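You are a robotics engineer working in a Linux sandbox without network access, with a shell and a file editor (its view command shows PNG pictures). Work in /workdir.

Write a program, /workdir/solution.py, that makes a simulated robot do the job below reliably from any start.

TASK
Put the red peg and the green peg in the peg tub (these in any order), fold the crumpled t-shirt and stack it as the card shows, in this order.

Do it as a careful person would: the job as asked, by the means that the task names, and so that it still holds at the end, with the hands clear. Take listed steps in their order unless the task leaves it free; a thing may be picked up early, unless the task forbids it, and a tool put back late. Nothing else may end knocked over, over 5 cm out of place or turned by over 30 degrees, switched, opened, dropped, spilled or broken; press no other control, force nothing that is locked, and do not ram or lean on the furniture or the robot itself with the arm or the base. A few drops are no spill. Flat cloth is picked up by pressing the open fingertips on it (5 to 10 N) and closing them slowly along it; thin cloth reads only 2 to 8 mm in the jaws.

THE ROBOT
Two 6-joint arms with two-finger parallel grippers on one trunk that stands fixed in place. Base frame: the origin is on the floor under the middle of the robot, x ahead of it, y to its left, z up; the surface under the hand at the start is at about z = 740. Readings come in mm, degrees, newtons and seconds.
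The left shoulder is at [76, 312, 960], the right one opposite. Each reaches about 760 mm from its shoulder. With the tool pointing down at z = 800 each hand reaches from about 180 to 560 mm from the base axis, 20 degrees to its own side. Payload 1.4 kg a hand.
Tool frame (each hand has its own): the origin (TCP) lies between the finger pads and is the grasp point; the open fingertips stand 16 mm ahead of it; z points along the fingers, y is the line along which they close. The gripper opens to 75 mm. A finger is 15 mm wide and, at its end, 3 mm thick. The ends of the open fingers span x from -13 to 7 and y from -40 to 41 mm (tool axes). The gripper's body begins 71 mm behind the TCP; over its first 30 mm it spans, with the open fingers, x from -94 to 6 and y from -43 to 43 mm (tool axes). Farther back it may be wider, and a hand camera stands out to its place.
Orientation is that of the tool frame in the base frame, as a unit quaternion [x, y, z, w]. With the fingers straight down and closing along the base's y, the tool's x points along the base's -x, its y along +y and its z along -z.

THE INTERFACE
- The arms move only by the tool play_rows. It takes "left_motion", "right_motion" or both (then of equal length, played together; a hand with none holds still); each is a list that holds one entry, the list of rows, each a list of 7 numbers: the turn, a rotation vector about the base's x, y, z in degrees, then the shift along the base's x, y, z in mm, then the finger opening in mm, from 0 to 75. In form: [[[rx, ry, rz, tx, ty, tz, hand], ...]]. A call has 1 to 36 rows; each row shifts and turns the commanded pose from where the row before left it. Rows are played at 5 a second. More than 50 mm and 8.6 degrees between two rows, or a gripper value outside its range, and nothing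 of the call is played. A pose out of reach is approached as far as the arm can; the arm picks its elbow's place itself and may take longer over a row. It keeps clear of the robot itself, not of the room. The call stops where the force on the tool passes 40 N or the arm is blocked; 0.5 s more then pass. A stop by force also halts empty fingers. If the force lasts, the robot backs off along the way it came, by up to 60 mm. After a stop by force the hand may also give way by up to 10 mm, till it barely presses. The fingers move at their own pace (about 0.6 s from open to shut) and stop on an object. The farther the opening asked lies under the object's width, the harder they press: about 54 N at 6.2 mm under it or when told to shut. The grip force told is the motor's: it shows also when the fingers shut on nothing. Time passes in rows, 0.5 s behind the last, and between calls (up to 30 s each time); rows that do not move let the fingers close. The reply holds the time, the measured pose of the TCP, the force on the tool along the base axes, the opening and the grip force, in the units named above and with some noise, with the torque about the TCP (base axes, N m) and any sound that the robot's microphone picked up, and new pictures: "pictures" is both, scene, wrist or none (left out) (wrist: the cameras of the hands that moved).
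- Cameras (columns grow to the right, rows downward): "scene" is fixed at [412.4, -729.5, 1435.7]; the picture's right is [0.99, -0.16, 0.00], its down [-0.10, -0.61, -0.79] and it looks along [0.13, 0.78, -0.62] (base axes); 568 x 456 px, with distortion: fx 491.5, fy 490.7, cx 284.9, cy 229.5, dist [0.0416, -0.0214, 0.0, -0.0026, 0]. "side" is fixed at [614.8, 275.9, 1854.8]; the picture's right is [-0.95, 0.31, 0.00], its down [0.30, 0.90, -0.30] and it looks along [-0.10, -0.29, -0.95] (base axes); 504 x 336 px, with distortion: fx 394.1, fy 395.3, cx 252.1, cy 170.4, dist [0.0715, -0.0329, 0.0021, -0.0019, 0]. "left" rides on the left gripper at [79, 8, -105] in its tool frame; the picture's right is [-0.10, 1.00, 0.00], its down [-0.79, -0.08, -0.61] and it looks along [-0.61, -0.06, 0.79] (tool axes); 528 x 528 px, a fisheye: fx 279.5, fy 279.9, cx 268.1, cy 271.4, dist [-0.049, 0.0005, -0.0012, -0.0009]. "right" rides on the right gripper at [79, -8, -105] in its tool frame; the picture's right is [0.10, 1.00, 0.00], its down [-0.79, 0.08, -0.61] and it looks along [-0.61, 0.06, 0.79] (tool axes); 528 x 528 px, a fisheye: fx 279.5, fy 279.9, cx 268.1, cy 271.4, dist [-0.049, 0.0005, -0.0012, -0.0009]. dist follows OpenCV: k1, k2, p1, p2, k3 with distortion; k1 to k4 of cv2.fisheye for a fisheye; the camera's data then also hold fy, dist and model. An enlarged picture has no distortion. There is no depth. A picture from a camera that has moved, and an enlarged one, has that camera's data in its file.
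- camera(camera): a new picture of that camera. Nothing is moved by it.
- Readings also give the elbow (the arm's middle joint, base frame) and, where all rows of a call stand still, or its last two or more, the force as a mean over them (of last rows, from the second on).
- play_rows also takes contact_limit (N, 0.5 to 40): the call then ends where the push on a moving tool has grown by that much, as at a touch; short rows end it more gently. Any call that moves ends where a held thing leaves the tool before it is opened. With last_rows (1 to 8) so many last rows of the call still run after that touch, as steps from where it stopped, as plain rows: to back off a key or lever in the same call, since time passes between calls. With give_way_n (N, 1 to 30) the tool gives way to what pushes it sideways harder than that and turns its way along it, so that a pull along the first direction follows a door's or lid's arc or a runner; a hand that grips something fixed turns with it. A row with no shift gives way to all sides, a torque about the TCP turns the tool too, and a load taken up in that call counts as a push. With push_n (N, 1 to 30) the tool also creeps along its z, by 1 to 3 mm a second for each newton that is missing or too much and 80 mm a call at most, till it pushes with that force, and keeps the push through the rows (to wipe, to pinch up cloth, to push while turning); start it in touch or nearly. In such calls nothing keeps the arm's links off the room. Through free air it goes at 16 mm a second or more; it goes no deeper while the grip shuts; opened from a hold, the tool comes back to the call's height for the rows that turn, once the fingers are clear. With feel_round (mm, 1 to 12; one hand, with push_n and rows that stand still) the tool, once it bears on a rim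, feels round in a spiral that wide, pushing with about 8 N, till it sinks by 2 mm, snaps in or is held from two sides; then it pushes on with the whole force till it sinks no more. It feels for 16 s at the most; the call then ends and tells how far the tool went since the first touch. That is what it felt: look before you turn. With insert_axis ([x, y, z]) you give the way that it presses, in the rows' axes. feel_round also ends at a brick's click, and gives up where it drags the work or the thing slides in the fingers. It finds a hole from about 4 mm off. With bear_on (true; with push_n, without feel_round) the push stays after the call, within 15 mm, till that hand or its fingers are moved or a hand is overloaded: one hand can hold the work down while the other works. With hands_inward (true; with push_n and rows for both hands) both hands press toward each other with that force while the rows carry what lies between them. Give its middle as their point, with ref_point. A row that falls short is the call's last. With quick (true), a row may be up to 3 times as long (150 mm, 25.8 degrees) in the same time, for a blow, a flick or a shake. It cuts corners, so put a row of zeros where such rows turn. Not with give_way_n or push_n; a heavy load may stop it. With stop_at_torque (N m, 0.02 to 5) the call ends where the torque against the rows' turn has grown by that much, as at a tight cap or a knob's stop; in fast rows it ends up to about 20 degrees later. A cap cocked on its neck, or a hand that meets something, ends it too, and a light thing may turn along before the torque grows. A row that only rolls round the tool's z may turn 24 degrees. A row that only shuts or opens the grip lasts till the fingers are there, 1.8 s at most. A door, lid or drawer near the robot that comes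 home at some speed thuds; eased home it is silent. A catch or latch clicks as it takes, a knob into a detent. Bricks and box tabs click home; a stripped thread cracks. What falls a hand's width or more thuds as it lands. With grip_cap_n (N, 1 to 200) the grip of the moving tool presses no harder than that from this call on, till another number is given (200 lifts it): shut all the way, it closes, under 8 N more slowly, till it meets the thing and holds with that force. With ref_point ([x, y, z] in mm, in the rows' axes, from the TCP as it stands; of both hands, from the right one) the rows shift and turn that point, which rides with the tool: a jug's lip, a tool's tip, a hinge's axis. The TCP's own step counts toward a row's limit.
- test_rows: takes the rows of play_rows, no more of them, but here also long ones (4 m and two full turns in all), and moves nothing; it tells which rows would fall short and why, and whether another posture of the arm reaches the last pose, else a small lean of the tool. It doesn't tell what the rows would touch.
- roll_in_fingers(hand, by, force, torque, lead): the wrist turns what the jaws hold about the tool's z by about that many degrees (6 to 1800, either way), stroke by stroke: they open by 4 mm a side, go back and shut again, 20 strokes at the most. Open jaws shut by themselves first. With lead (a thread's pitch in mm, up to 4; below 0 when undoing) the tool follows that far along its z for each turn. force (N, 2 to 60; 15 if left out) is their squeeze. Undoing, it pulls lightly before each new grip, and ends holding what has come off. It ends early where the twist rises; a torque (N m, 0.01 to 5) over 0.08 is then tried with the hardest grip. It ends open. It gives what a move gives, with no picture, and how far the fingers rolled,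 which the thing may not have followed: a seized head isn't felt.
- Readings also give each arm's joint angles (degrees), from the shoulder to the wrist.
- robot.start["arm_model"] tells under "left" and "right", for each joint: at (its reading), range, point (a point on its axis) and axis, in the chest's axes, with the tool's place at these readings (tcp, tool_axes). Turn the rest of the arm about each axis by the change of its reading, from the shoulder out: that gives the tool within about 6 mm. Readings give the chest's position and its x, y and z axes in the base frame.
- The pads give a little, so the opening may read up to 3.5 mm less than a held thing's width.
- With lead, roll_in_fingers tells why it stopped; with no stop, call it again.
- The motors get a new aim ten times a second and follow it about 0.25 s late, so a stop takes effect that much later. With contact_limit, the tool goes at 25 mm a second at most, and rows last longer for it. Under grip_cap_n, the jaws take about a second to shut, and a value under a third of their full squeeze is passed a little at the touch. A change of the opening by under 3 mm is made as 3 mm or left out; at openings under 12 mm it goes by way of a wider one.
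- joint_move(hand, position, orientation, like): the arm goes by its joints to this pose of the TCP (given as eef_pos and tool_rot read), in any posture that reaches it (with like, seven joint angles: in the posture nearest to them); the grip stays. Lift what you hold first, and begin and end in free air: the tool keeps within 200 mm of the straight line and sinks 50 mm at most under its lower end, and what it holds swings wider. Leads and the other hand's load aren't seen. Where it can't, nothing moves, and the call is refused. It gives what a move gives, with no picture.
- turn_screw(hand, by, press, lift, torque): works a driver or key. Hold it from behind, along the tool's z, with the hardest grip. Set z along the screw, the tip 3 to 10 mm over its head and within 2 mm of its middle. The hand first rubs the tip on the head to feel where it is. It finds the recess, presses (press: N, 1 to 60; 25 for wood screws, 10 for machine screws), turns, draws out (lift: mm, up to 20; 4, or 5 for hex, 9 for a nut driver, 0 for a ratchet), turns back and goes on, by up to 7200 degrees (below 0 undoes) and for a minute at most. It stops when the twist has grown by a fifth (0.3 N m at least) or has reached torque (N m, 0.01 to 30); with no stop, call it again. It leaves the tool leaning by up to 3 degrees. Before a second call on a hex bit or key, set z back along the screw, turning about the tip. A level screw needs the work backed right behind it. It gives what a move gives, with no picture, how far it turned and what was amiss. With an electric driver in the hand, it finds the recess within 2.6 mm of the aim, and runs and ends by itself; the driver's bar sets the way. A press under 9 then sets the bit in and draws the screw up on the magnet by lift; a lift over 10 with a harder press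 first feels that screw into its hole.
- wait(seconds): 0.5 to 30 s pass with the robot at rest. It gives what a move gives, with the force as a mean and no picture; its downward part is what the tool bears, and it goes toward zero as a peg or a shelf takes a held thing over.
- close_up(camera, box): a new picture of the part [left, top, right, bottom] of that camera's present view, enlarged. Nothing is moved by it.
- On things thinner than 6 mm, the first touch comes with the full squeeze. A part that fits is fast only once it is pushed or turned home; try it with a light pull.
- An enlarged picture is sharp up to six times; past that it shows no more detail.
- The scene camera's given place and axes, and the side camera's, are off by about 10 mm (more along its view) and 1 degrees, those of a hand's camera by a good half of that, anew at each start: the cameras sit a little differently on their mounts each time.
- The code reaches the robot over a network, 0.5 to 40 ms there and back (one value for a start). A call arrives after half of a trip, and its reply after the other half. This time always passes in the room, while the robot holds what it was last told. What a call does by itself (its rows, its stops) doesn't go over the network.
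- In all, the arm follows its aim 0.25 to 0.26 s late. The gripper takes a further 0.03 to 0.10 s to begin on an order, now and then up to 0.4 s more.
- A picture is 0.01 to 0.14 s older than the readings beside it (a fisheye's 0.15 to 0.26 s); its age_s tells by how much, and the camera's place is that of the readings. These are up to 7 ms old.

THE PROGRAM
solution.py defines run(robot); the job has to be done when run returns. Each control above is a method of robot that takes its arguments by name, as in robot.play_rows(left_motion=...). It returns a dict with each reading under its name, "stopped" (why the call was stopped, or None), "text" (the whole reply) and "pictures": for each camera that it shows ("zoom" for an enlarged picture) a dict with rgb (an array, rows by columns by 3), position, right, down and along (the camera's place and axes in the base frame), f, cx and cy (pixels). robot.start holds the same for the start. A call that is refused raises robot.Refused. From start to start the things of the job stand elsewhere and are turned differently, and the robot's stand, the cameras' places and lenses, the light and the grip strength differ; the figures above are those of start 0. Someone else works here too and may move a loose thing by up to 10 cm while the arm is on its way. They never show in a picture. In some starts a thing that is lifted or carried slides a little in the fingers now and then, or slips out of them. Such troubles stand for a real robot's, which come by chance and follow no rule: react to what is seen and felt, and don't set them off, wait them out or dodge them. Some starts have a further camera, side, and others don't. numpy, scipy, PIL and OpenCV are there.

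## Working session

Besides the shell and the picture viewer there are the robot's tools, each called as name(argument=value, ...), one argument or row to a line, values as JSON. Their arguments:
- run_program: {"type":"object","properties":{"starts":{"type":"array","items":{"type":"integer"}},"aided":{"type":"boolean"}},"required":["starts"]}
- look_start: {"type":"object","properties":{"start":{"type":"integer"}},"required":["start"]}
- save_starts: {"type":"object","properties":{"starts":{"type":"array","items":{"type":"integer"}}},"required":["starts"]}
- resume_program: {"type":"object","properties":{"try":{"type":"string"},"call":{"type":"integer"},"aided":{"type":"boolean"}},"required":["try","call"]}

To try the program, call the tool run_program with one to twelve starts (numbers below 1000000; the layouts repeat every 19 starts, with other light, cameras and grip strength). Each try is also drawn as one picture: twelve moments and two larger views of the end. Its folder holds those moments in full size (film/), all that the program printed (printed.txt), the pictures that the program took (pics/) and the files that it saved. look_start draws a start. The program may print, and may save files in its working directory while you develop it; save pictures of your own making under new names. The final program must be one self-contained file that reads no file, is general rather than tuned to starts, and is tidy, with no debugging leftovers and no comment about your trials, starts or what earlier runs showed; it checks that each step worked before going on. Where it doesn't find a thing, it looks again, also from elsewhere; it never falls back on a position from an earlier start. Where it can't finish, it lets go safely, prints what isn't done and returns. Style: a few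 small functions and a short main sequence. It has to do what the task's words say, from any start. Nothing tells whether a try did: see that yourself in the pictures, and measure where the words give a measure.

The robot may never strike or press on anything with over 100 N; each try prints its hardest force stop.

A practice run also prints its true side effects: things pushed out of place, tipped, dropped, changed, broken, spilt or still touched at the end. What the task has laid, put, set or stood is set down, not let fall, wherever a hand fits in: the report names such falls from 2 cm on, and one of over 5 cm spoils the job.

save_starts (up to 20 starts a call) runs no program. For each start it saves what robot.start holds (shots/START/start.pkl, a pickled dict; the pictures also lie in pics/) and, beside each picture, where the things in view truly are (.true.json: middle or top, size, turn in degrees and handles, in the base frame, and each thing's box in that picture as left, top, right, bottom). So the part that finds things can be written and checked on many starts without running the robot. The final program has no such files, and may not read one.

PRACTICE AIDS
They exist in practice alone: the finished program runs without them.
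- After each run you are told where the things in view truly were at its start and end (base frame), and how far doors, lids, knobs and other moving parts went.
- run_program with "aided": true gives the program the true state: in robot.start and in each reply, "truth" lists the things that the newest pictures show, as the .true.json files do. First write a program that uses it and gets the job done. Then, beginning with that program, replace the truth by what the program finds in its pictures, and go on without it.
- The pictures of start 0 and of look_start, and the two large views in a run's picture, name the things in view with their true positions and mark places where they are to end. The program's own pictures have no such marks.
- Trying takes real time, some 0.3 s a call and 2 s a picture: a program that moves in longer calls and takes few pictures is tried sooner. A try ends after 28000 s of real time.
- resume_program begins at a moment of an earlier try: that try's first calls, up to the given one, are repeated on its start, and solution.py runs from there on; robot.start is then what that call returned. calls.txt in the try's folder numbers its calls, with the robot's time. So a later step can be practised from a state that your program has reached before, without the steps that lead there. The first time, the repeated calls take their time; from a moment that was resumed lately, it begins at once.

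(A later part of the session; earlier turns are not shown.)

View /workdir/my/a.png

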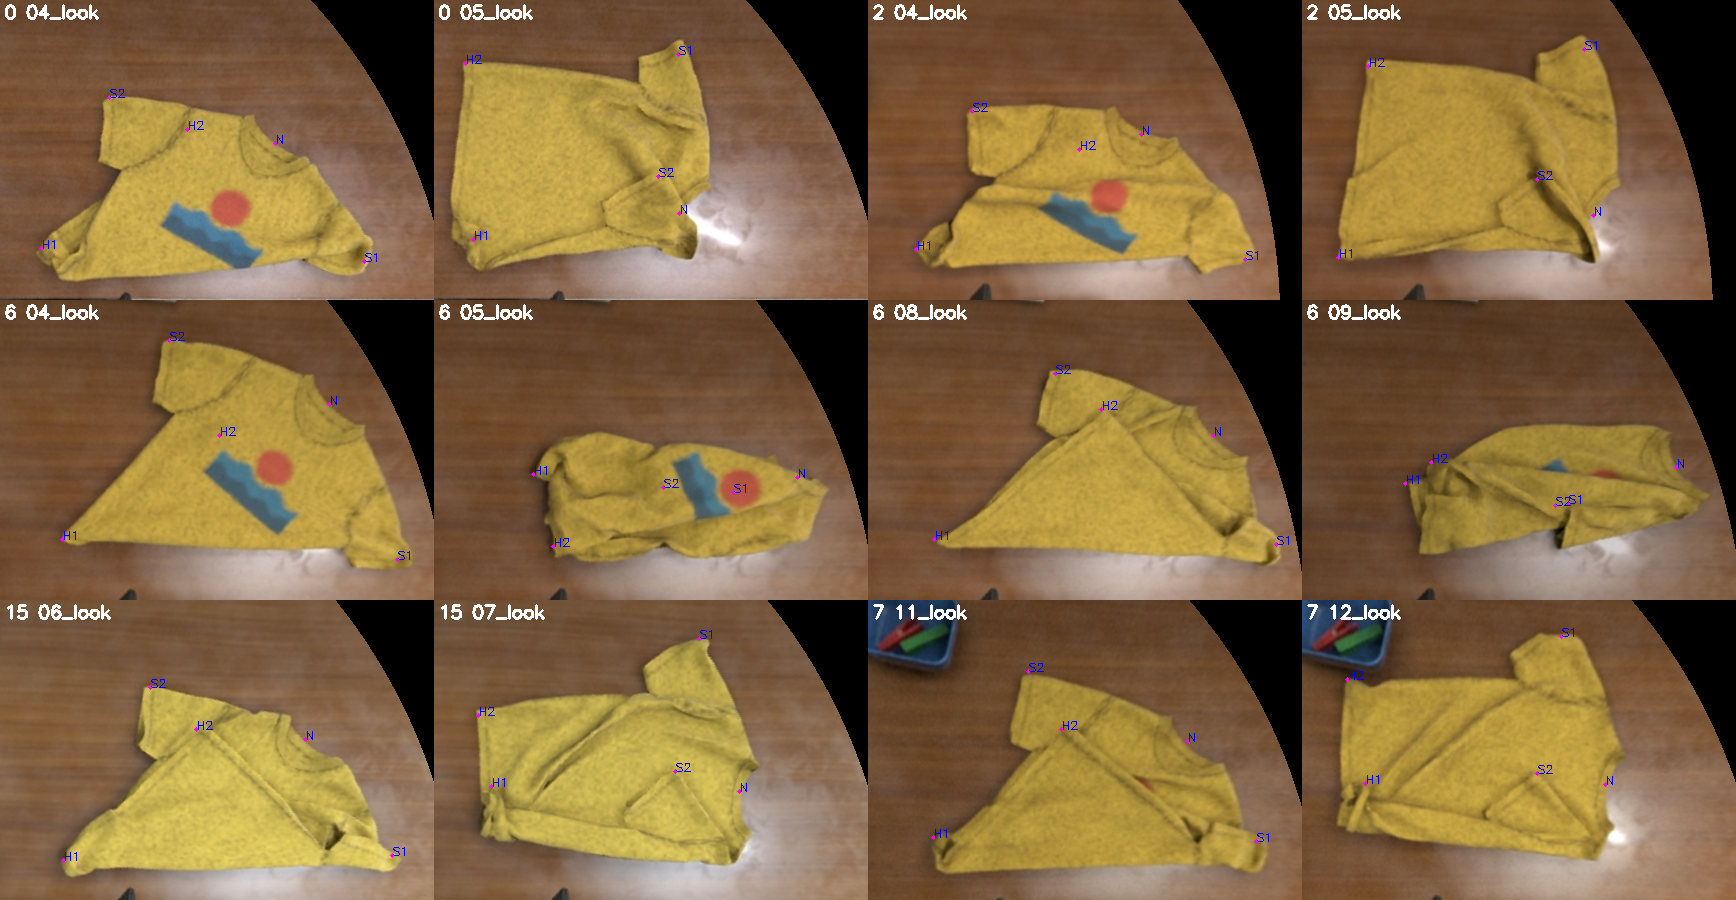

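```bash
cd /workdir; wc -l my/{kin,see,rig,things,pegs,shirt,spread,fold,dev,m2}.py; cat my/kin.py my/see.py my/rig.py
```

```text
  119 my/kin.py
  203 my/see.py
  163 my/rig.py
   97 my/things.py
   86 my/pegs.py
   87 my/shirt.py
  159 my/spread.py
   96 my/fold.py
   58 my/dev.py
   33 my/m2.py
 1101 total
import itertools

import cv2
import numpy as np
from scipy import ndimage, optimize, stats
from scipy.spatial.transform import Rotation as Rot

TABLE = 740.0
BASE = {'left': np.array([60.0, 300.0, 960.0]), 'right': np.array([60.0, -300.0, 960.0])}
UP = np.array([0.0, 0.0, 1.0])
OPEN = 75.0
EASY_STRETCH = 502.0
TIP = np.array([0.0, 0.0, 16.0])
HAND_CORNERS = np.array([[79, 0, -121], [-94, 43, -100], [-94, -43, -100], [6, 43, -100], [6, -43, -100]])
HAND_SKIN = np.array([[x, side * y, z] for xs, y, z in (((-13, 7), 26, 0), ((-41, 7), 33, -30), ((-69, 7), 40, -60), ((-94, 6), 43, -87), ((97,), 25, -115))
                      for x in xs for side in (-1, 1)])


# ---------------------------------------------------------------- geometry of the arms

def unit(v):
    return v / np.maximum(np.linalg.norm(v, axis=-1, keepdims=True), 1e-9)


def length(v):
    return np.linalg.norm(v, axis=-1)


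def heading(v):
    return np.degrees(np.arctan2(v[1], v[0]))


def way(angle):
    return np.array([np.cos(np.radians(angle)), np.sin(np.radians(angle))])


def wrap(angle):
    return (angle + 180) % 360 - 180


def at(xy, height):
    return np.array([xy[0], xy[1], TABLE + height])


def turn(vector):
    """The matrix of a rotation vector in degrees."""
    return cv2.Rodrigues(np.radians(vector))[0]


def tool(yaw, tilt=0.0, lean=0.0):
    """Tool axes: fingers down, tipped by tilt toward the heading yaw, closing across that heading."""
    return turn(yaw * UP) @ turn([0, -tilt, 0]) @ turn([lean, 0, 0]) @ np.diag([-1.0, 1.0, -1.0])


def bearing(hand, pos):
    return heading(np.asarray(pos)[:2] - BASE[hand][:2])


def posture(hand, tip, rot):
    """The arm's angles for a pose of the fingertips (swing, shoulder, bend, pitch, lean, roll) and its stretch."""
    x, z = rot[:, 0], rot[:, 2]
    wrist = tip - 182.3 * z - 44.0 * x - BASE[hand]
    swing = np.arctan2(wrist[1], wrist[0])
    out, side = np.array([np.cos(swing), np.sin(swing), 0]), np.array([-np.sin(swing), np.cos(swing), 0])
    pitch = np.arctan2(z @ out, -z[2])
    ahead = np.cos(pitch) * out + np.sin(pitch) * UP
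    far, high = wrist @ out - 20 - 74 * np.sin(pitch), wrist[2] + 74 * np.cos(pitch)
    span = np.hypot(far, high)
    bend = np.arccos(max(-1, min(1, (span ** 2 - 264 ** 2 - 252.2 ** 2) / (2 * 264 * 252.2))))
    shoulder = np.arctan2(far, high) - np.arctan2(252.2 * np.sin(bend), 264 + 252.2 * np.cos(bend))
    return *np.degrees([swing, shoulder, bend, pitch, np.arcsin(z @ side), np.arctan2(-rot[:, 1] @ ahead, -x @ ahead)]), span


def slack(hand, tip, rot, stretch=514):
    """How far a pose of the fingertips lies inside the arm's limits (degrees; 2 mm count as one)."""
    swing, shoulder, bend, pitch, lean, roll, span = posture(hand, tip, rot)
    parts = tip + HAND_CORNERS @ rot.T
    return min(110 - abs(swing), shoulder + 60, 115 - shoulder, 143 - bend, 87 - abs(166.2 - pitch - shoulder - bend),
               75 - abs(lean), 116 - abs(roll), (stretch - span) / 2, np.max([parts[:, 0] - 176, abs(parts[:, 1]) - 450, parts[:, 2] - 925], 0).min() / 2)


def within_reach(hand, tip, rot):
    """The tool axes, rolled back and pitched no more than the arm needs to bring the fingertips to tip."""
    axis = np.r_[way(bearing(hand, tip) - 90), 0]

    def pitched(pitch):
        axes = turn(pitch * axis) @ rot
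        roll = posture(hand, tip, axes)[5]
        return axes @ turn((roll - np.clip(roll, -112, 112)) * UP)

    room = lambda pitch: min(2, slack(hand, tip, pitched(pitch), EASY_STRETCH))
    if room(0) >= 2:
        return pitched(0)
    best = max(sorted(range(-60, 131, 10), key=abs), key=room)
    for step in np.sign(best) * np.array([5, 2.5, 1.2, 0.6]):
        best -= step * (room(best - step) >= 2)
    return pitched(best)


def bent(hand, pos, rot, errors):
    """The true pose of the tool, from the pose read and its errors (turn and shift, in the arm's own plane)."""
    plane = turn(bearing(hand, pos) * UP)
    return pos + plane @ errors[3:6], turn(plane @ errors[:3]) @ rot


def crowding(tip, rot, blocks):
    """How deep the hand would stand in the things on the table."""
    parts = tip + HAND_SKIN @ rot.T
    return sum(np.minimum(8 - block.distance(parts[:, :2]), TABLE + block.size[2] + 8 - parts[:, 2]).max().clip(0) for block in blocks)


def stance(hand, tip, along, strict, blocks=(), steepest=40, leans=(0, -8, 8, -16, 16), tilt=0):
    """The cost and the turn (yaw, tilt, lean) of the easiest way to bring the fingertips to tip, closing across the heading along."""
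    ahead, best = bearing(hand, tip), (np.inf, None)
    turns = itertools.product(ahead + np.arange(-110, 111, 10), range(-20, steepest + 1, 5), leans)
    for cost, *turned in sorted((strict * wrap(2 * (y - along)) ** 2 / 240 + abs(y - ahead) / 20 + abs(t - tilt) / 2 + abs(l), y, t, l) for y, t, l in turns):
        if cost < min(best[0], 110) and slack(hand, tip - 8 * UP, tool(*turned)) >= 3:
            best = min(best, (cost + 2 * crowding(tip, tool(*turned), blocks), turned))
    return best


# ---------------------------------------------------------------- cameras

class View:
    """A picture and the pose of its camera."""

    def __init__(self, picture, hidden=None):
        self.rgb, self.place = picture['rgb'], np.array(picture['position'], float)
        self.axes = np.array([picture[k] for k in ('right', 'down', 'along')], float)
        self.focal = np.array([picture['f'], picture.get('fy', picture['f'])])
        self.centre = np.array([picture['cx'], picture['cy']])
        self.dist = np.array(picture.get('dist', np.zeros(4)))
        self.fisheye = picture.get('model') == 'fisheye'
        self.hidden = np.zeros(self.rgb.shape[:2], bool) if hidden is None else hidden

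    def pixels(self, points):
        d = (points - self.place) @ self.axes.T
        r = np.hypot(d[..., 0], d[..., 1]) + 1e-9
        angle = np.arctan2(r, d[..., 2])
        t = angle if self.fisheye else np.tan(np.minimum(angle, 1.0))
        t = t * (1 + t * t * (self.dist[0] + t * t * self.dist[1]))
        return np.where((angle < (1.04 if self.fisheye else 0.85))[..., None], d[..., :2] * (t / r)[..., None] * self.focal + self.centre, -99)

    def rays(self, pixels):
        """Directions of pixels in the camera's own axes."""
        p = (pixels - self.centre) / self.focal
        t = r = np.linalg.norm(p, axis=-1, keepdims=True)
        for _ in range(6):
            t = r / (1 + t * t * (self.dist[0] + t * t * self.dist[1]))
        angle = t if self.fisheye else np.arctan(t)
        return np.concatenate([unit(p) * np.sin(angle), np.cos(angle)], -1)

    def toward(self, xy):
        """The direction of a place on the table, in the camera's own axes."""
        return unit(at(xy, 0) - self.place) @ self.axes.T

    def above(self, grid, height=0.0):
        """The picture as seen from straight above, on a level plane, and where it shows that plane."""
        uv = self.pixels(grid.points(height)).astype(np.float32)
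        return cv2.remap(self.rgb, uv, None, cv2.INTER_LINEAR), cv2.remap(np.uint8(~self.hidden), uv, None, cv2.INTER_NEAREST) > 0


class Grid:
    """Cells on the table: rows run along x, columns along y."""

    def __init__(self, low, high, cell):
        self.low, self.cell = np.array(low, float), cell
        self.shape = tuple(np.ceil((np.array(high) - self.low) / cell).astype(int))

    def xy(self, cells):
        return self.low + np.asarray(cells) * self.cell

    def cells(self, xy):
        return (np.asarray(xy)[..., :2] - self.low) / self.cell

    def points(self, height=0.0):
        return np.dstack([self.xy(np.moveaxis(np.indices(self.shape), 0, -1)), np.full(self.shape, TABLE + height)])

    def fill(self, polygon):
        return cv2.fillPoly(np.zeros(self.shape, np.uint8), [np.int32(16 * self.cells(polygon)[:, ::-1])], 1, shift=4) > 0


def colours(rgb):
    """Masks of the colours that matter."""
    hue, sat, val = np.moveaxis(cv2.cvtColor(cv2.GaussianBlur(rgb, (0, 0), 0.7).astype(np.float32) / 255, cv2.COLOR_RGB2HSV), -1, 0)
    masks = {name: ((hue - low) % 360 < high - low) & (sat > pure) & (val > 0.1) for name, (low, high, pure) in HUES.items()}
    return {**masks, 'cloth': masks['yellow'] | masks['red'] | masks['teal'], 'grey': (sat < 0.3) | (val < 0.15), 'dark': (sat < 0.3) & (val < 0.4)}


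def finger_mask(views):
    """The pixels of a hand's camera that show its own gripper: dark and colourless in every view."""
    rgb = np.array([cv2.GaussianBlur(v.rgb, (0, 0), 0.8) for v in views], float)
    chroma = np.sort(rgb.max(-1) - rgb.min(-1), axis=0)[-2:].mean(0)
    parts, _ = ndimage.label(ndimage.binary_opening(chroma < 0.4 * np.median(chroma[120:220, 150:380])))
    return (parts > 0) & np.isin(parts, parts[344, 150:390])


def finger_tips(mask):
    """The pixels of the two fingertips."""
    tips = []
    for left in (150, 290):
        parts, _ = ndimage.label(mask[200:345, left:left + 100])
        part = np.argwhere(parts == np.bincount(parts[-1][parts[-1] > 0]).argmax())
        tips.append(part[part[:, 0] <= part[:, 0].min() + 2].mean(0)[::-1] + [left, 199])
    return np.array(tips)


def grain(view):
    """The table's grain as seen from above, and the places where a whole patch of it shows."""
    rgb, seen = view.above(MAP)
    near = length(MAP.points() - view.place) < 2.2 * (view.place[2] - TABLE)
    wood = np.float32(ndimage.minimum_filter(seen & near & (ndimage.uniform_filter(np.float32(colours(rgb)['wood']), 3) > 0.5), 7))
    grey = np.log(rgb[..., :2].sum(-1, dtype=np.float32) + 20)
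    fine, broad = (cv2.GaussianBlur(grey * wood, (0, 0), s) / (cv2.GaussianBlur(wood, (0, 0), s) + 1e-6) for s in (0.9, 5))
    return (fine - broad) * wood, ndimage.uniform_filter(wood, 2 * PATCH + 1) > 0.85


def shifts(one, other, reach, most):
    """Patches of grain that two views share: their cells in each, and how sure each direction is."""
    found, edge = [], PATCH + reach
    shared = np.argwhere((one[1] & other[1])[edge:-edge:18, edge:-edge:18]) * 18 + edge
    for r, c in shared[::1 + len(shared) // most]:
        patch = one[0][r - PATCH:r + PATCH + 1, c - PATCH:c + PATCH + 1]
        score = cv2.matchTemplate(other[0][r - edge:r + edge + 1, c - edge:c + edge + 1], patch, cv2.TM_CCOEFF_NORMED)
        i, j = np.unravel_index(score.argmax(), score.shape)
        if score[i, j] > 0.6 and 0 < i < 2 * reach and 0 < j < 2 * reach:
            s = score[i - 1:i + 2, j - 1:j + 2]
            twist = (s[0, 2] + s[2, 0] - s[0, 0] - s[2, 2]) / 4
            sharp = np.array([[2 * s[1, 1] - s[0, 1] - s[2, 1], twist], [twist, 2 * s[1, 1] - s[1, 0] - s[1, 2]]]) + 0.002 * np.eye(2)
            if np.linalg.det(sharp) > 0:
                step = np.linalg.solve(sharp, [s[2, 1] - s[0, 1], s[1, 2] - s[1, 0]]).clip(-2, 2) / 2
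                found.append(((r, c), (r + i - reach + step[0], c + j - reach + step[1]), np.linalg.cholesky(sharp / np.trace(sharp))))
    return found


def mounted(hand, pose, picture, errors):
    """The true place and axes of a hand's camera; errors: of the joints, then of the camera's mount."""
    pos, rot = bent(hand, *pose, errors)
    axes = np.array([picture[k] for k in ('right', 'down', 'along')]) @ pose[1]
    return (pos + rot @ (pose[1].T @ (picture['position'] - pose[0]) + errors[9:12]),
            axes @ (rot @ turn(errors[6:9])).T)


def soft(gaps, scale):
    """Residuals that grow ever more slowly beyond the scale, so that false matches do little harm."""
    size = length(gaps)[:, None] + 1e-9
    return (gaps / size * scale * np.sqrt(np.log1p((size / scale) ** 2))).ravel()


def calibrate(shots, hidden, tips):
    """The errors of both arms that make all shots (hand, pose, picture) agree on the table's grain, and the views."""
    hands = [shot[0] for shot in shots]
    views = [View(picture, hidden[hand]) for hand, _, picture in shots]
    spread = np.r_[ERROR_SPREAD, ERROR_SPREAD, np.tile(PLAY_SPREAD, len(shots))]

    def errors(x):
        return dict(zip(BASE, (x * spread)[:24].reshape(2, 12)))

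    def cameras(x):
        play = np.pad((x * spread)[24:].reshape(-1, 6), ((0, 0), (0, 6)))
        return map(np.array, zip(*[mounted(*shot, errors(x)[shot[0]] + p) for shot, p in zip(shots, play)]))

    def misses(x, which, rays, weights, scale):
        places, axes = cameras(x)
        d = np.einsum('npi,npij->npj', rays, axes[which])
        far = (TABLE - places[which][..., 2]) / d[..., 2]
        hits = (places[which] + d * far[..., None])[..., :2]
        out = [x, soft(np.einsum('ni,nij->nj', hits[:, 0] - hits[:, 1], weights) * (300 / far.mean(1))[:, None], scale)]
        for hand in BASE:
            k = hands.index(hand)
            place, seen = mounted(*shots[k], np.r_[np.zeros(6), errors(x)[hand][6:]])
            pos, rot = shots[k][1]
            out.append(500 * (unit(pos + FINGERTIPS @ rot.T - place) @ seen.T - views[k].rays(tips[hand])).ravel())
        return np.concatenate(out)

    x = np.zeros(len(spread))
    for reach, scales in ((22, (10, 3)), (10, (3,)), (5, (1.5,))):
        grains = [grain(view) for view in views]
        pairs = [((i, j), [views[i].toward(MAP.xy(a)), views[j].toward(MAP.xy(b))], weight)
                 for i in range(len(views)) for j in range(i) for a, b, weight in shifts(grains[i], grains[j], reach, 50)]
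        for scale in scales:
            x = optimize.least_squares(misses, x, args=(*map(np.array, zip(*pairs)), scale), max_nfev=5).x
        for view, place, axes in zip(views, *cameras(x)):
            view.place, view.axes = place, axes
        log('calib', len(pairs), round(np.median(np.abs(misses(x, *map(np.array, zip(*pairs)), 100)[len(x):])), 2))  # dev
    return errors(x), views


def chart(views):
    """The grain of the whole table, put together from several views."""
    grains = [grain(view) for view in views]
    weights = np.array([(fine != 0) / length(MAP.points() - view.place) ** 4 for view, (fine, _) in zip(views, grains)])
    whole = (weights * [fine for fine, _ in grains]).sum(0) / (weights.sum(0) + 1e-20)
    return np.float32(whole), ndimage.uniform_filter(np.float32(whole != 0), 2 * PATCH + 1) > 0.85


def locate(shot, hidden, errors, table):
    """The view of a shot, with the play of the joints taken out by matching it to the table's grain."""
    pose = lambda x: mounted(*shot, errors + np.r_[x * PLAY_SPREAD, np.zeros(6)])

    def misses(x, rays, places, weights, scale):
        place, axes = pose(x)
        d = rays @ axes
        return np.r_[x, soft(np.einsum('ni,nij->nj', (place + d * (TABLE - place[2]) / d[:, 2:])[:, :2] - places, weights), scale)]

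    view, x = View(shot[2], hidden), np.zeros(6)
    view.place, view.axes = pose(x)
    for reach, scales in ((24, (15, 5)), (7, (4, 1.5))):
        found = [(view.toward(MAP.xy(a)), MAP.xy(b), weight) for a, b, weight in shifts(grain(view), table, reach, 90)]
        for scale in scales if len(found) >= 8 else ():
            x = optimize.least_squares(misses, x, args=(*map(np.array, zip(*found)), scale), max_nfev=6).x
        view.place, view.axes = pose(x)
        log('locate', len(found), np.round(x * PLAY_SPREAD, 1), found and round(np.median(np.abs(misses(x, *map(np.array, zip(*found)), 100)[6:])), 2))  # dev
    return view


MAP = Grid((60, -800), (860, 700), 2.0)
PATCH = 16
FINGERTIPS = np.array([[3.0, -39.5, 16.0], [3.0, 39.5, 16.0]])
ERROR_SPREAD = np.array([2, 2, 2, 2, 2, 3, 0.6, 0.6, 0.6, 5, 5, 5])
PLAY_SPREAD = np.array([0.4, 0.5, 0.8, 2, 2, 2])
HUES = {'red': (-15, 15, 0.45), 'wood': (15, 35, 0.25), 'yellow': (35, 70, 0.42), 'green': (80, 165, 0.25), 'teal': (170, 206, 0.25), 'blue': (206, 240, 0.4)}


# ---------------------------------------------------------------- the two arms

def pose(xy, height, yaw, tilt=0.0, lean=0.0, grip=0.0):
    """A waypoint: the place of the fingertips, the turn of the tool and the opening."""
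    return np.array([xy[0], xy[1], TABLE + height, yaw, tilt, lean, grip], float)


def other(hand):
    return 'left' if hand == 'right' else 'right'


def motion(rows, first=0):
    """As many rows as one call takes."""
    return {hand + '_motion': [np.array(r[first:first + 36]).tolist()] for hand, r in rows.items()}


class Rig:
    """Moves the fingertips along waypoints and takes pictures whose pose is known."""

    def __init__(self, robot):
        self.robot, self.last = robot, robot.start
        self.errors = {hand: np.zeros(12) for hand in BASE}
        self.sent, self.aim, self.hidden, self.table = {}, {}, {}, None
        for hand in BASE:
            self.settle(hand, OPEN)

    def settle(self, hand, grip):
        """Takes the place where the hand is as its aim."""
        self.sent[hand] = self.read(hand)
        pos, rot = bent(hand, *self.sent[hand], self.errors[hand])
        yaw, tilt, lean = Rot.from_matrix(rot @ tool(0)).as_euler('ZYX', degrees=True)
        self.aim[hand] = np.r_[pos + rot @ TIP, bearing(hand, pos) + wrap(yaw - bearing(hand, pos)), -tilt, lean, grip]

    def read(self, hand):
        return np.array(self.last[hand + '_eef_pos']), Rot.from_quat(self.last[hand + '_tool_rot']).as_matrix()

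    def tip(self, hand):
        pos, rot = bent(hand, *self.read(hand), self.errors[hand])
        return pos + rot @ TIP

    def width(self, hand):
        return self.last[hand + '_grip_width']

    def order(self, hand, waypoint):
        """The pose that the motors must read to bring the fingertips to a waypoint."""
        tip, rot = bent(hand, waypoint[:3], tool(*waypoint[3:6]), -self.errors[hand])
        rot = within_reach(hand, tip, rot)
        return tip - rot @ TIP, rot

    def step(self, hand, pos, rot):
        return np.r_[Rot.from_matrix(rot @ self.sent[hand][1].T).as_rotvec(degrees=True), pos - self.sent[hand][0]]

    def rows(self, goals, speed, quick):
        """Rows that take the hands from their aims to the goals together."""
        limits = np.array([min(speed / 5, 120 if quick else 44), 25 if quick else 8.3])
        gaps = [goals[hand] - self.aim[hand] for hand in goals]
        count = int(np.ceil(max(1, *(length(gap[:3]) / limits[0] for gap in gaps), *(length(gap[3:6]) / limits[1] for gap in gaps))))
        rows = {hand: [] for hand in goals}
        for share in np.arange(1, count + 1) / count:
            waypoints = {hand: self.aim[hand] + share * gap for hand, gap in zip(goals, gaps)}
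            orders = {hand: self.order(hand, waypoint) for hand, waypoint in waypoints.items()}
            parts = int(np.ceil(max(1, *(length(self.step(hand, *order)[:3]) / limits[1] for hand, order in orders.items()))))
            for left in range(parts, 0, -1):
                for hand, order in orders.items():
                    step = np.round(self.step(hand, *order) / left, 1)
                    self.sent[hand] = self.sent[hand][0] + step[3:], turn(step[:3]) @ self.sent[hand][1]
                    rows[hand].append([*step, waypoints[hand][6]])
        self.aim.update({hand: goal.copy() for hand, goal in goals.items()})
        return rows

    def play(self, rows, **options):
        """Plays rows in as many calls as they need; tells whether all were played."""
        for first in range(0, len(next(iter(rows.values()))), 36):
            self.last = self.robot.play_rows(**motion(rows, first), **options)
            report(self, rows, first)  # dev
            short = bool(self.last['stopped']) or 'out of reach' in self.last['text']
            if short:
                for hand in rows:
                    self.settle(hand, rows[hand][first:first + 36][-1][6])
                return False
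        return True

    def plan(self, paths, speed, quick):
        """Rows that take each hand through its waypoints, leg by leg together."""
        paths = {hand: np.atleast_2d(path) for hand, path in paths.items()}
        legs = [self.rows({hand: path[min(i, len(path) - 1)] for hand, path in paths.items()}, pace, quick)
                for i, pace in enumerate(np.broadcast_to(speed, max(map(len, paths.values()))))]
        return {hand: [row for leg in legs for row in leg[hand]] for hand in paths}

    def go(self, paths, speed=240.0, **options):
        return self.play(self.plan(paths, speed, options.get('quick')), **options)

    def can(self, paths):
        """Whether the arms would get through their waypoints, clear of each other."""
        kept = dict(self.sent), dict(self.aim)
        rows = self.plan(paths, 600, True)
        self.sent, self.aim = kept
        text = self.robot.test_rows(**motion(rows))['text']
        log('can', text[:170])  # dev
        return 'fall short' not in text

    def grip(self, hands, opening):
        """Opens or shuts the fingers where they are."""
        for _ in range(2):
            if self.go({hand: np.r_[self.aim[hand][:6], opening] for hand in hands}):
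                return

    def let_go(self, hands, opening, height=None, rise=110):
        """Opens the fingers, after sinking straight down to a height if one is given, and lifts the hands clear."""
        if height is not None:
            self.go({hand: np.r_[self.aim[hand][:2], TABLE + height, self.aim[hand][3:]] for hand in hands}, 160)
        self.go({hand: [np.r_[self.aim[hand][:6] + (0, 0, up, 0, 0, 0), opening] for up in (1.2, 2.4, 3.6, rise)] for hand in hands}, [6.5, 6.5, 6.5, 220])

    def shot(self, hand):
        return hand, self.read(hand), self.robot.camera(camera=hand)['pictures'][hand]

    def look(self, hand):
        self.last = self.robot.wait(seconds=0.5)
        return locate(self.shot(hand), self.hidden[hand] & (self.width(hand) > 60), self.errors[hand], self.table)

    def dash(self, paths):
        """A quick move of empty hands through free air."""
        return self.go(paths, 450, quick=True)

    def draw_in(self):
        """Draws both hands in toward their shoulders before they swing to the front, clear of anything beside the table."""
        self.go({hand: [pose(BASE[hand][:2] + 190 * way(angle), 260, angle, 30, grip=OPEN) for angle in (bearing(hand, self.aim[hand]), 0)] for hand in BASE})

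    def tour(self):
        """Shots of the table from many poses of both hands."""
        shots = []
        for poses in SURVEY:
            self.go({hand: np.r_[p, OPEN] for hand, p in zip(BASE, poses)})
            shots += [self.shot(hand) for hand in BASE]
        return shots

    def survey(self):
        """Views of the whole table; the first time it learns the errors of both arms from them."""
        shots = self.tour()
        if self.table is not None:
            return [locate(shot, self.hidden[shot[0]], self.errors[shot[0]], self.table) for shot in shots]
        masks = {hand: finger_mask([View(shot[2]) for shot in shots if shot[0] == hand]) for hand in BASE}
        self.hidden = {hand: ndimage.binary_dilation(mask, iterations=3) for hand, mask in masks.items()}
        self.errors, views = calibrate(shots, self.hidden, {hand: finger_tips(mask) for hand, mask in masks.items()})
        self.table = chart(views)
        return views

    def overview(self, hand):
        """A view from high above, with the other hand out of the way."""
        self.dash({other(hand): PARK[other(hand)], hand: OVERVIEW[hand]})
        return self.look(hand)


SURVEY = [((300, 260, 980, -10, 0, 0), (330, -150, 980, 20, 0, 0)),
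          ((430, 230, 920, 10, 0, 0), (430, -330, 920, -20, 0, 0)),
          ((480, 130, 940, -30, 12, 0), (440, -420, 950, -70, 0, 0)),
          ((350, 130, 930, -80, 0, 0), (480, -200, 930, 50, 8, 0)),
          ((335, 110, 1110, -140, -17, 18), (400, -400, 960, 60, 0, 0)),
          ((260, 300, 980, -30, 0, 0), (300, -215, 1090, 140, -20, -13))]
OVERVIEW = {'left': np.r_[SURVEY[-2][0], OPEN], 'right': np.r_[SURVEY[-1][1], OPEN]}
PARK = {'left': pose((235, 295), 220, -10, grip=OPEN), 'right': pose((280, -450), 220, -10, grip=OPEN)}
```

```bash
cd /workdir; cat my/things.py my/pegs.py my/shirt.py
```

```text
# ---------------------------------------------------------------- pegs, tub and pile

class Block:
    """A box that stands on the table; its size is length, width, height and how much smaller its foot is than its top."""

    def __init__(self, centre, facing, size):
        self.centre, self.facing, self.size = np.array(centre, float), facing, np.array(size, float)
        self.axes = np.array([way(facing), way(facing + 90)])

    def corners(self):
        return np.array([at(self.centre + (self.size[:2] - less) * (i, j) @ self.axes, height)
                         for i in (-0.5, 0.5) for j in (-0.5, 0.5) for height, less in ((0, self.size[3]), (self.size[2], 0))])

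    def distance(self, xy):
        """How far places lie outside its foot."""
        return (np.abs((xy - self.centre) @ self.axes.T) - self.size[:2] / 2).max(-1)

    def cover(self, view, grid):
        """The cells of the table that it hides from a view."""
        d = self.corners() - view.place
        return grid.fill(hull((view.place + d * (TABLE - view.place[2]) / np.minimum(d[:, 2:], -1))[:, :2]))


def hull(points):
    return cv2.convexHull(np.float32(points))[:, 0].astype(float)


def climb(score, guess, steps):
    """The arguments near a guess at which a score is highest."""
    simplex = guess + np.vstack([np.zeros(len(steps)), np.diag(steps)])
    return optimize.minimize(lambda x: -score(x), guess, method='Nelder-Mead', options={'initial_simplex': simplex, 'xatol': 0.4, 'fatol': np.inf}).x


def evidence(view, grid, colour, height=0.0):
    """For each cell: 1 where it shows the colour, -1 where it shows another, 0 where the view doesn't tell."""
    rgb, seen = view.above(grid, height)
    masks = colours(rgb)
    return seen * np.where(masks[colour], 1, ~masks['grey'] * -1)


def agreed(views, colour, height):
    """The cells of a level plane that show a colour in most of the views that look down on them."""
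    return sum(evidence(view, MAP, colour, height) * ((view.place[2] - TABLE) / length(MAP.points() - view.place)) ** 4 for view in views) > 0.02


def blobs(mask, least):
    """The connected parts of a mask on the map that have at least that area, as places."""
    parts, count = ndimage.label(mask)
    return [MAP.xy(np.argwhere(parts == k)) for k in np.flatnonzero(np.bincount(parts[mask], minlength=1) * MAP.cell ** 2 >= least)]


def fit_block(views, colour, guess):
    """The block near a guess whose outline best matches a colour in the views."""
    grid = Grid(guess.centre - guess.size[0] - 40, guess.centre + guess.size[0] + 40, max(1.0, guess.size[0] / 100))
    views = sorted(views, key=lambda view: -np.abs(evidence(view, grid, colour))[guess.cover(view, grid)].mean() * unit(view.place - at(guess.centre, 0))[2])[:3]
    maps = [evidence(view, grid, colour) for view in views]
    block = lambda x: Block(x[:2], x[2], guess.size)
    return block(climb(lambda x: sum(m[block(x).cover(view, grid)].sum() for view, m in zip(views, maps)), np.r_[guess.centre, guess.facing], (8, 8, 8)))


def spread(places):
    """The heading along which places spread most, and how far they spread along and across it."""
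    sizes, axes = np.linalg.eigh(np.cov(places.T))
    return heading(axes[:, 1]), *np.sqrt(12 * sizes[::-1].clip(1))


def find_peg(views, colour):
    """The peg of a colour: a slim blot that isn't part of a print on yellow cloth."""
    yellow, found = agreed(views, 'yellow', 8), []
    for places in blobs(ndimage.binary_closing(agreed(views, colour, 8), iterations=2), 250):
        facing, long, wide = spread(places)
        inside = MAP.fill(hull(places))
        doubt = abs(np.log(long / 70)) + abs(np.log(wide / 20)) / 2 + 2 * yellow[ndimage.binary_dilation(inside, iterations=5) & ~inside].mean()
        found.append((doubt, facing, *places.mean(0)))
    log('pegs', colour, np.round(found, 2).tolist())  # dev
    return fit_block(views, colour, Block(min(found)[2:], min(found)[1], PEG)) if found and min(found)[0] < 1 else None


def find_tub(views):
    """The tub: the largest blue blot."""
    places = max(blobs(agreed(views, 'blue', 25), 3000), key=len, default=None)
    if places is not None:
        return fit_block(views, 'blue', Block(places.mean(0), spread(places)[0], TUB))


def find_pile(views):
    """The pile, facing the way of its collars: the print's sun stands between its waves and the collar."""
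    suns, waves = (blobs(agreed(views, colour, PILE[2]), 1200) for colour in ('red', 'teal'))
    pairs = [(abs(length(sun.mean(0) - wave.mean(0)) - 55), sun.mean(0), wave.mean(0)) for sun in suns for wave in waves]
    doubt, sun, wave = min(pairs, key=lambda pair: pair[0], default=(99, 0, 0))
    if doubt < 20:
        return fit_block(views, 'cloth', Block(sun + 30 * unit(sun - wave), heading(sun - wave), PILE))


PEG, TUB, PILE = (72, 18, 14, 0), (128, 98, 45, 22), (212, 178, 34, 0)


# ---------------------------------------------------------------- putting the pegs away

def in_tub(views, tub, colour):
    outside = tub.distance(MAP.xy(np.argwhere(agreed(views, colour, 12))))
    return (outside < 0).sum() > max(50, 0.9 * (outside < 40).sum())


def tub_stance(hand, tub, blocks):
    return stance(hand, at(tub.centre - 10 * way(bearing(hand, tub.centre)), 28), tub.facing, 0.1, blocks, steepest=55)


def peg_stance(hand, peg, tub, blocks):
    """The cost of taking a peg to the tub, and the turn of the tool that holds it so that it will lie level in there."""
    into_tub, turned = tub_stance(hand, tub, blocks)
    cost, turned = stance(hand, at(peg.centre, 0), peg.facing, 1, blocks + [tub], tilt=min(turned[1], 30) if turned else 0)
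    return cost + min(100, into_tub), turned


def take_peg(rig, hand, peg, turned):
    """Picks a peg up; tells whether the fingers hold it."""
    rig.dash({hand: PARK[hand], other(hand): PARK[other(hand)]})
    if rig.go({hand: [pose(peg.centre, height, *turned, grip=50) for height in (110, 30, -2)]}, [240, 160, 60]):
        rig.grip([hand], 0)
    rig.go({hand: rig.aim[hand] + (0, 0, 110, 0, 0, 0, 0)}, 160)
    return 5 < rig.width(hand) < 30


def set_down(rig, hand, xy, height, turned):
    """Sets what the hand holds down at a place or, if the way there is barred, where it has got to."""
    there = rig.go({hand: [pose(xy, h, *turned) for h in (110, 70, height)]}, [200, 160, 60])
    rig.let_go([hand], min(OPEN, rig.width(hand) + 14), None if there else height)


def place_in_tub(rig, hand, tub, offset, blocks):
    """Lowers the peg into the tub, after a look whether the tub still stands there; tells whether it could."""
    level = rig.aim[hand][4]
    for _ in range(3):
        turned = tub_stance(hand, tub, blocks)[1]
        if turned is None or not rig.go({hand: pose(tub.centre, 110, *turned)}):
            return False
        seen = find_tub([rig.look(hand)])
        log('tub', vars(tub), seen and vars(seen))  # dev
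        if seen is None or length(seen.centre - tub.centre) < 30:
            break
        tub = seen
    set_down(rig, hand, tub.centre + offset * tub.axes[0], 15 + abs(turned[1] - level) / 2, turned)
    return True


def shared_spot(views):
    """The free place on the table that both hands reach best."""
    free = MAP.xy(np.argwhere(ndimage.distance_transform_edt(agreed(views, 'wood', 0)) * MAP.cell > 45))
    free = free[free[:, 0] > 300]
    return free[np.max([length(free - BASE[hand][:2]) for hand in BASE], 0).argmin()]


def move_peg(rig, views, colour, peg, tub, blocks):
    """Takes a peg to the tub or, if no hand reaches both, to where the other hand can take it."""
    takes = {hand: peg_stance(hand, peg, tub, blocks) for hand in BASE}
    hand = min(BASE, key=lambda hand: takes[hand][0])
    log('move', colour, hand, takes)  # dev
    if takes[hand][1] and take_peg(rig, hand, peg, takes[hand][1]) and not place_in_tub(rig, hand, tub, 13 if colour == 'red' else -13, blocks):
        spot = shared_spot(views)
        set_down(rig, hand, spot, 4, stance(hand, at(spot, 0), bearing(other(hand), spot), 0.2, blocks)[1] or rig.aim[hand][3:6])


def stow_pegs(rig, views, blocks):
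    """Puts both pegs in the tub; gives the tub and the colours of the pegs that aren't in it."""
    left = ['red', 'green']
    for _ in range(9):
        tub = find_tub(views)
        if tub:
            left = [colour for colour in left if not in_tub(views, tub, colour)]
        if not left:
            break
        pegs = [(colour, peg) for colour in left if (peg := find_peg(views, colour))]
        log('stow', left, tub and vars(tub), [(c, vars(p)) for c, p in pegs])  # dev
        if tub and pegs:
            move_peg(rig, views, *pegs[0], tub, blocks)
            rig.dash(PARK)
            views = [rig.overview(hand) for hand in BASE]
        else:
            views = rig.survey()
    return tub, left


# ---------------------------------------------------------------- seeing the shirt

WORK = Grid((100, -800), (800, 400), 2.0)
HALF = np.array([(158, 0), (164, 256), (205, 250), (235, 340), (139, 397), (53, 438), (0, 420)])
WHOLE = np.r_[HALF, HALF[-2::-1] * (-1, 1)]
YOKELESS_HALF = np.array([(152, 0), (160, 210), (245, 265), (240, 295), (150, 300), (0, 312)])
SHAPES = {'flat': (WHOLE, -90), 'diagonal': (WHOLE, -38), 'mirrored': (WHOLE, 38), 'yokeless': (np.r_[YOKELESS_HALF, YOKELESS_HALF[::-1] * (-1, 1)], 180)}
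FAR_SLEEVE = ((150, 235), (300, 235), (300, 460), (125, 460))
CLEAR_OF_HOLD = WORK.points()[..., 0] > 325


class Flat:
    """Where the shirt lies if it is flat. Its own axes: u from its middle to the left of the way it faces, v from its hem."""

    def __init__(self, x):
        self.x, self.facing = x, wrap(x[2])
        self.axes = np.array([way(x[2] + 90), way(x[2])])
        self.hem = x[:2] - 215 * self.axes[1]

    def place(self, uv):
        return self.hem + np.asarray(uv) @ self.axes

    def own(self, xy):
        return (xy - self.hem) @ self.axes.T


class Shirt:
    """The loose shirt as a view shows it."""

    def __init__(self, view, blocks):
        rgb, seen = view.above(WORK, 3)
        masks = colours(rgb)
        for block in blocks:
            seen &= ~ndimage.binary_dilation(block.cover(view, WORK), iterations=6)
        parts, count = ndimage.label(ndimage.binary_opening(ndimage.binary_closing(masks['cloth'] & seen, iterations=2)))
        self.mask = ndimage.binary_fill_holes(parts == np.argmax([0, *ndimage.sum(masks['yellow'], parts, range(1, count + 1))])) & (count > 0)
        self.evidence = np.where(self.mask, 1, np.where(seen & ~masks['dark'], -1, -0.3))
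        self.places = WORK.xy(np.argwhere(self.mask))
        self.area = len(self.places) * WORK.cell ** 2
        self.shows_print = (self.mask & masks['teal']).sum() * WORK.cell ** 2 > 100

    def around(self, place):
        return self.places[length(self.places - place) < 40]

    def edge(self, place):
        """A place on the outline, and the way from there into the cloth."""
        return place, unit(self.around(place).mean(0) - place)

    def bluntness(self, place):
        """The share of a place's surroundings that is cloth."""
        return len(self.around(place)) * WORK.cell ** 2 / (np.pi * 40 ** 2)

    def tips(self, toward):
        """The corners of the outline, those farthest in a direction and the sharp ones first."""
        return sorted(hull(self.places), key=lambda place: 200 * self.bluntness(place) - place @ toward)

    def fit(self, outline, guess, region):
        """The share of the cloth in a region that doesn't match an outline, and where near a guess that matches best."""
        evidence = self.evidence * region
        flat = Flat(climb(lambda x: evidence[WORK.fill(Flat(x).place(outline))].sum(), guess, (15, 15, 8)))
        return (WORK.fill(flat.place(outline)) != self.mask)[region].sum() / max(1, (self.mask & region).sum()), flat

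    def recognise(self):
        """The name of the shape that it lies in (None if it is none of the known ones), how ill it fits, and where."""
        found = [(0.115, None, None)]
        for shape, (outline, facing) in SHAPES.items():
            misfit, flat = self.fit(outline, np.r_[320, self.places[:, 1].mean(), facing], CLEAR_OF_HOLD)
            if shape == 'flat':
                misfit, flat = self.fit(outline, flat.x, CLEAR_OF_HOLD & ~WORK.fill(flat.place(FAR_SLEEVE)))
            if self.area > 83000 and flat.x[0] > 240 and abs(wrap(flat.facing - facing)) < 22:
                found.append((misfit, shape, flat))
        misfit, shape, flat = min(found, key=lambda fit: fit[0])
        log('fit', shape, flat and flat.x, '%.3f' % misfit, self.shows_print, self.area)  # dev
        return shape, misfit, flat

    def hem_corner(self, flat, side):
        """The outline's corner at the hem, on the side of high (1) or low (-1) u."""
        gaps = length(self.places - flat.place((158 * side, 0)))
        near = self.places[gaps < gaps.min() + 70]
        return near[(flat.own(near) @ (side, -1)).argmax()]

    def sides(self, flat, vs, axis=1):
        """The lowest and the highest u of the outline at each of these v, or with axis 0 the other way round."""
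        own = flat.own(self.places)
        return np.array([np.percentile(band, (0, 100)) if len(band := own[abs(own[:, axis] - v) < 4, 1 - axis]) else (0, 0) for v in vs])
```

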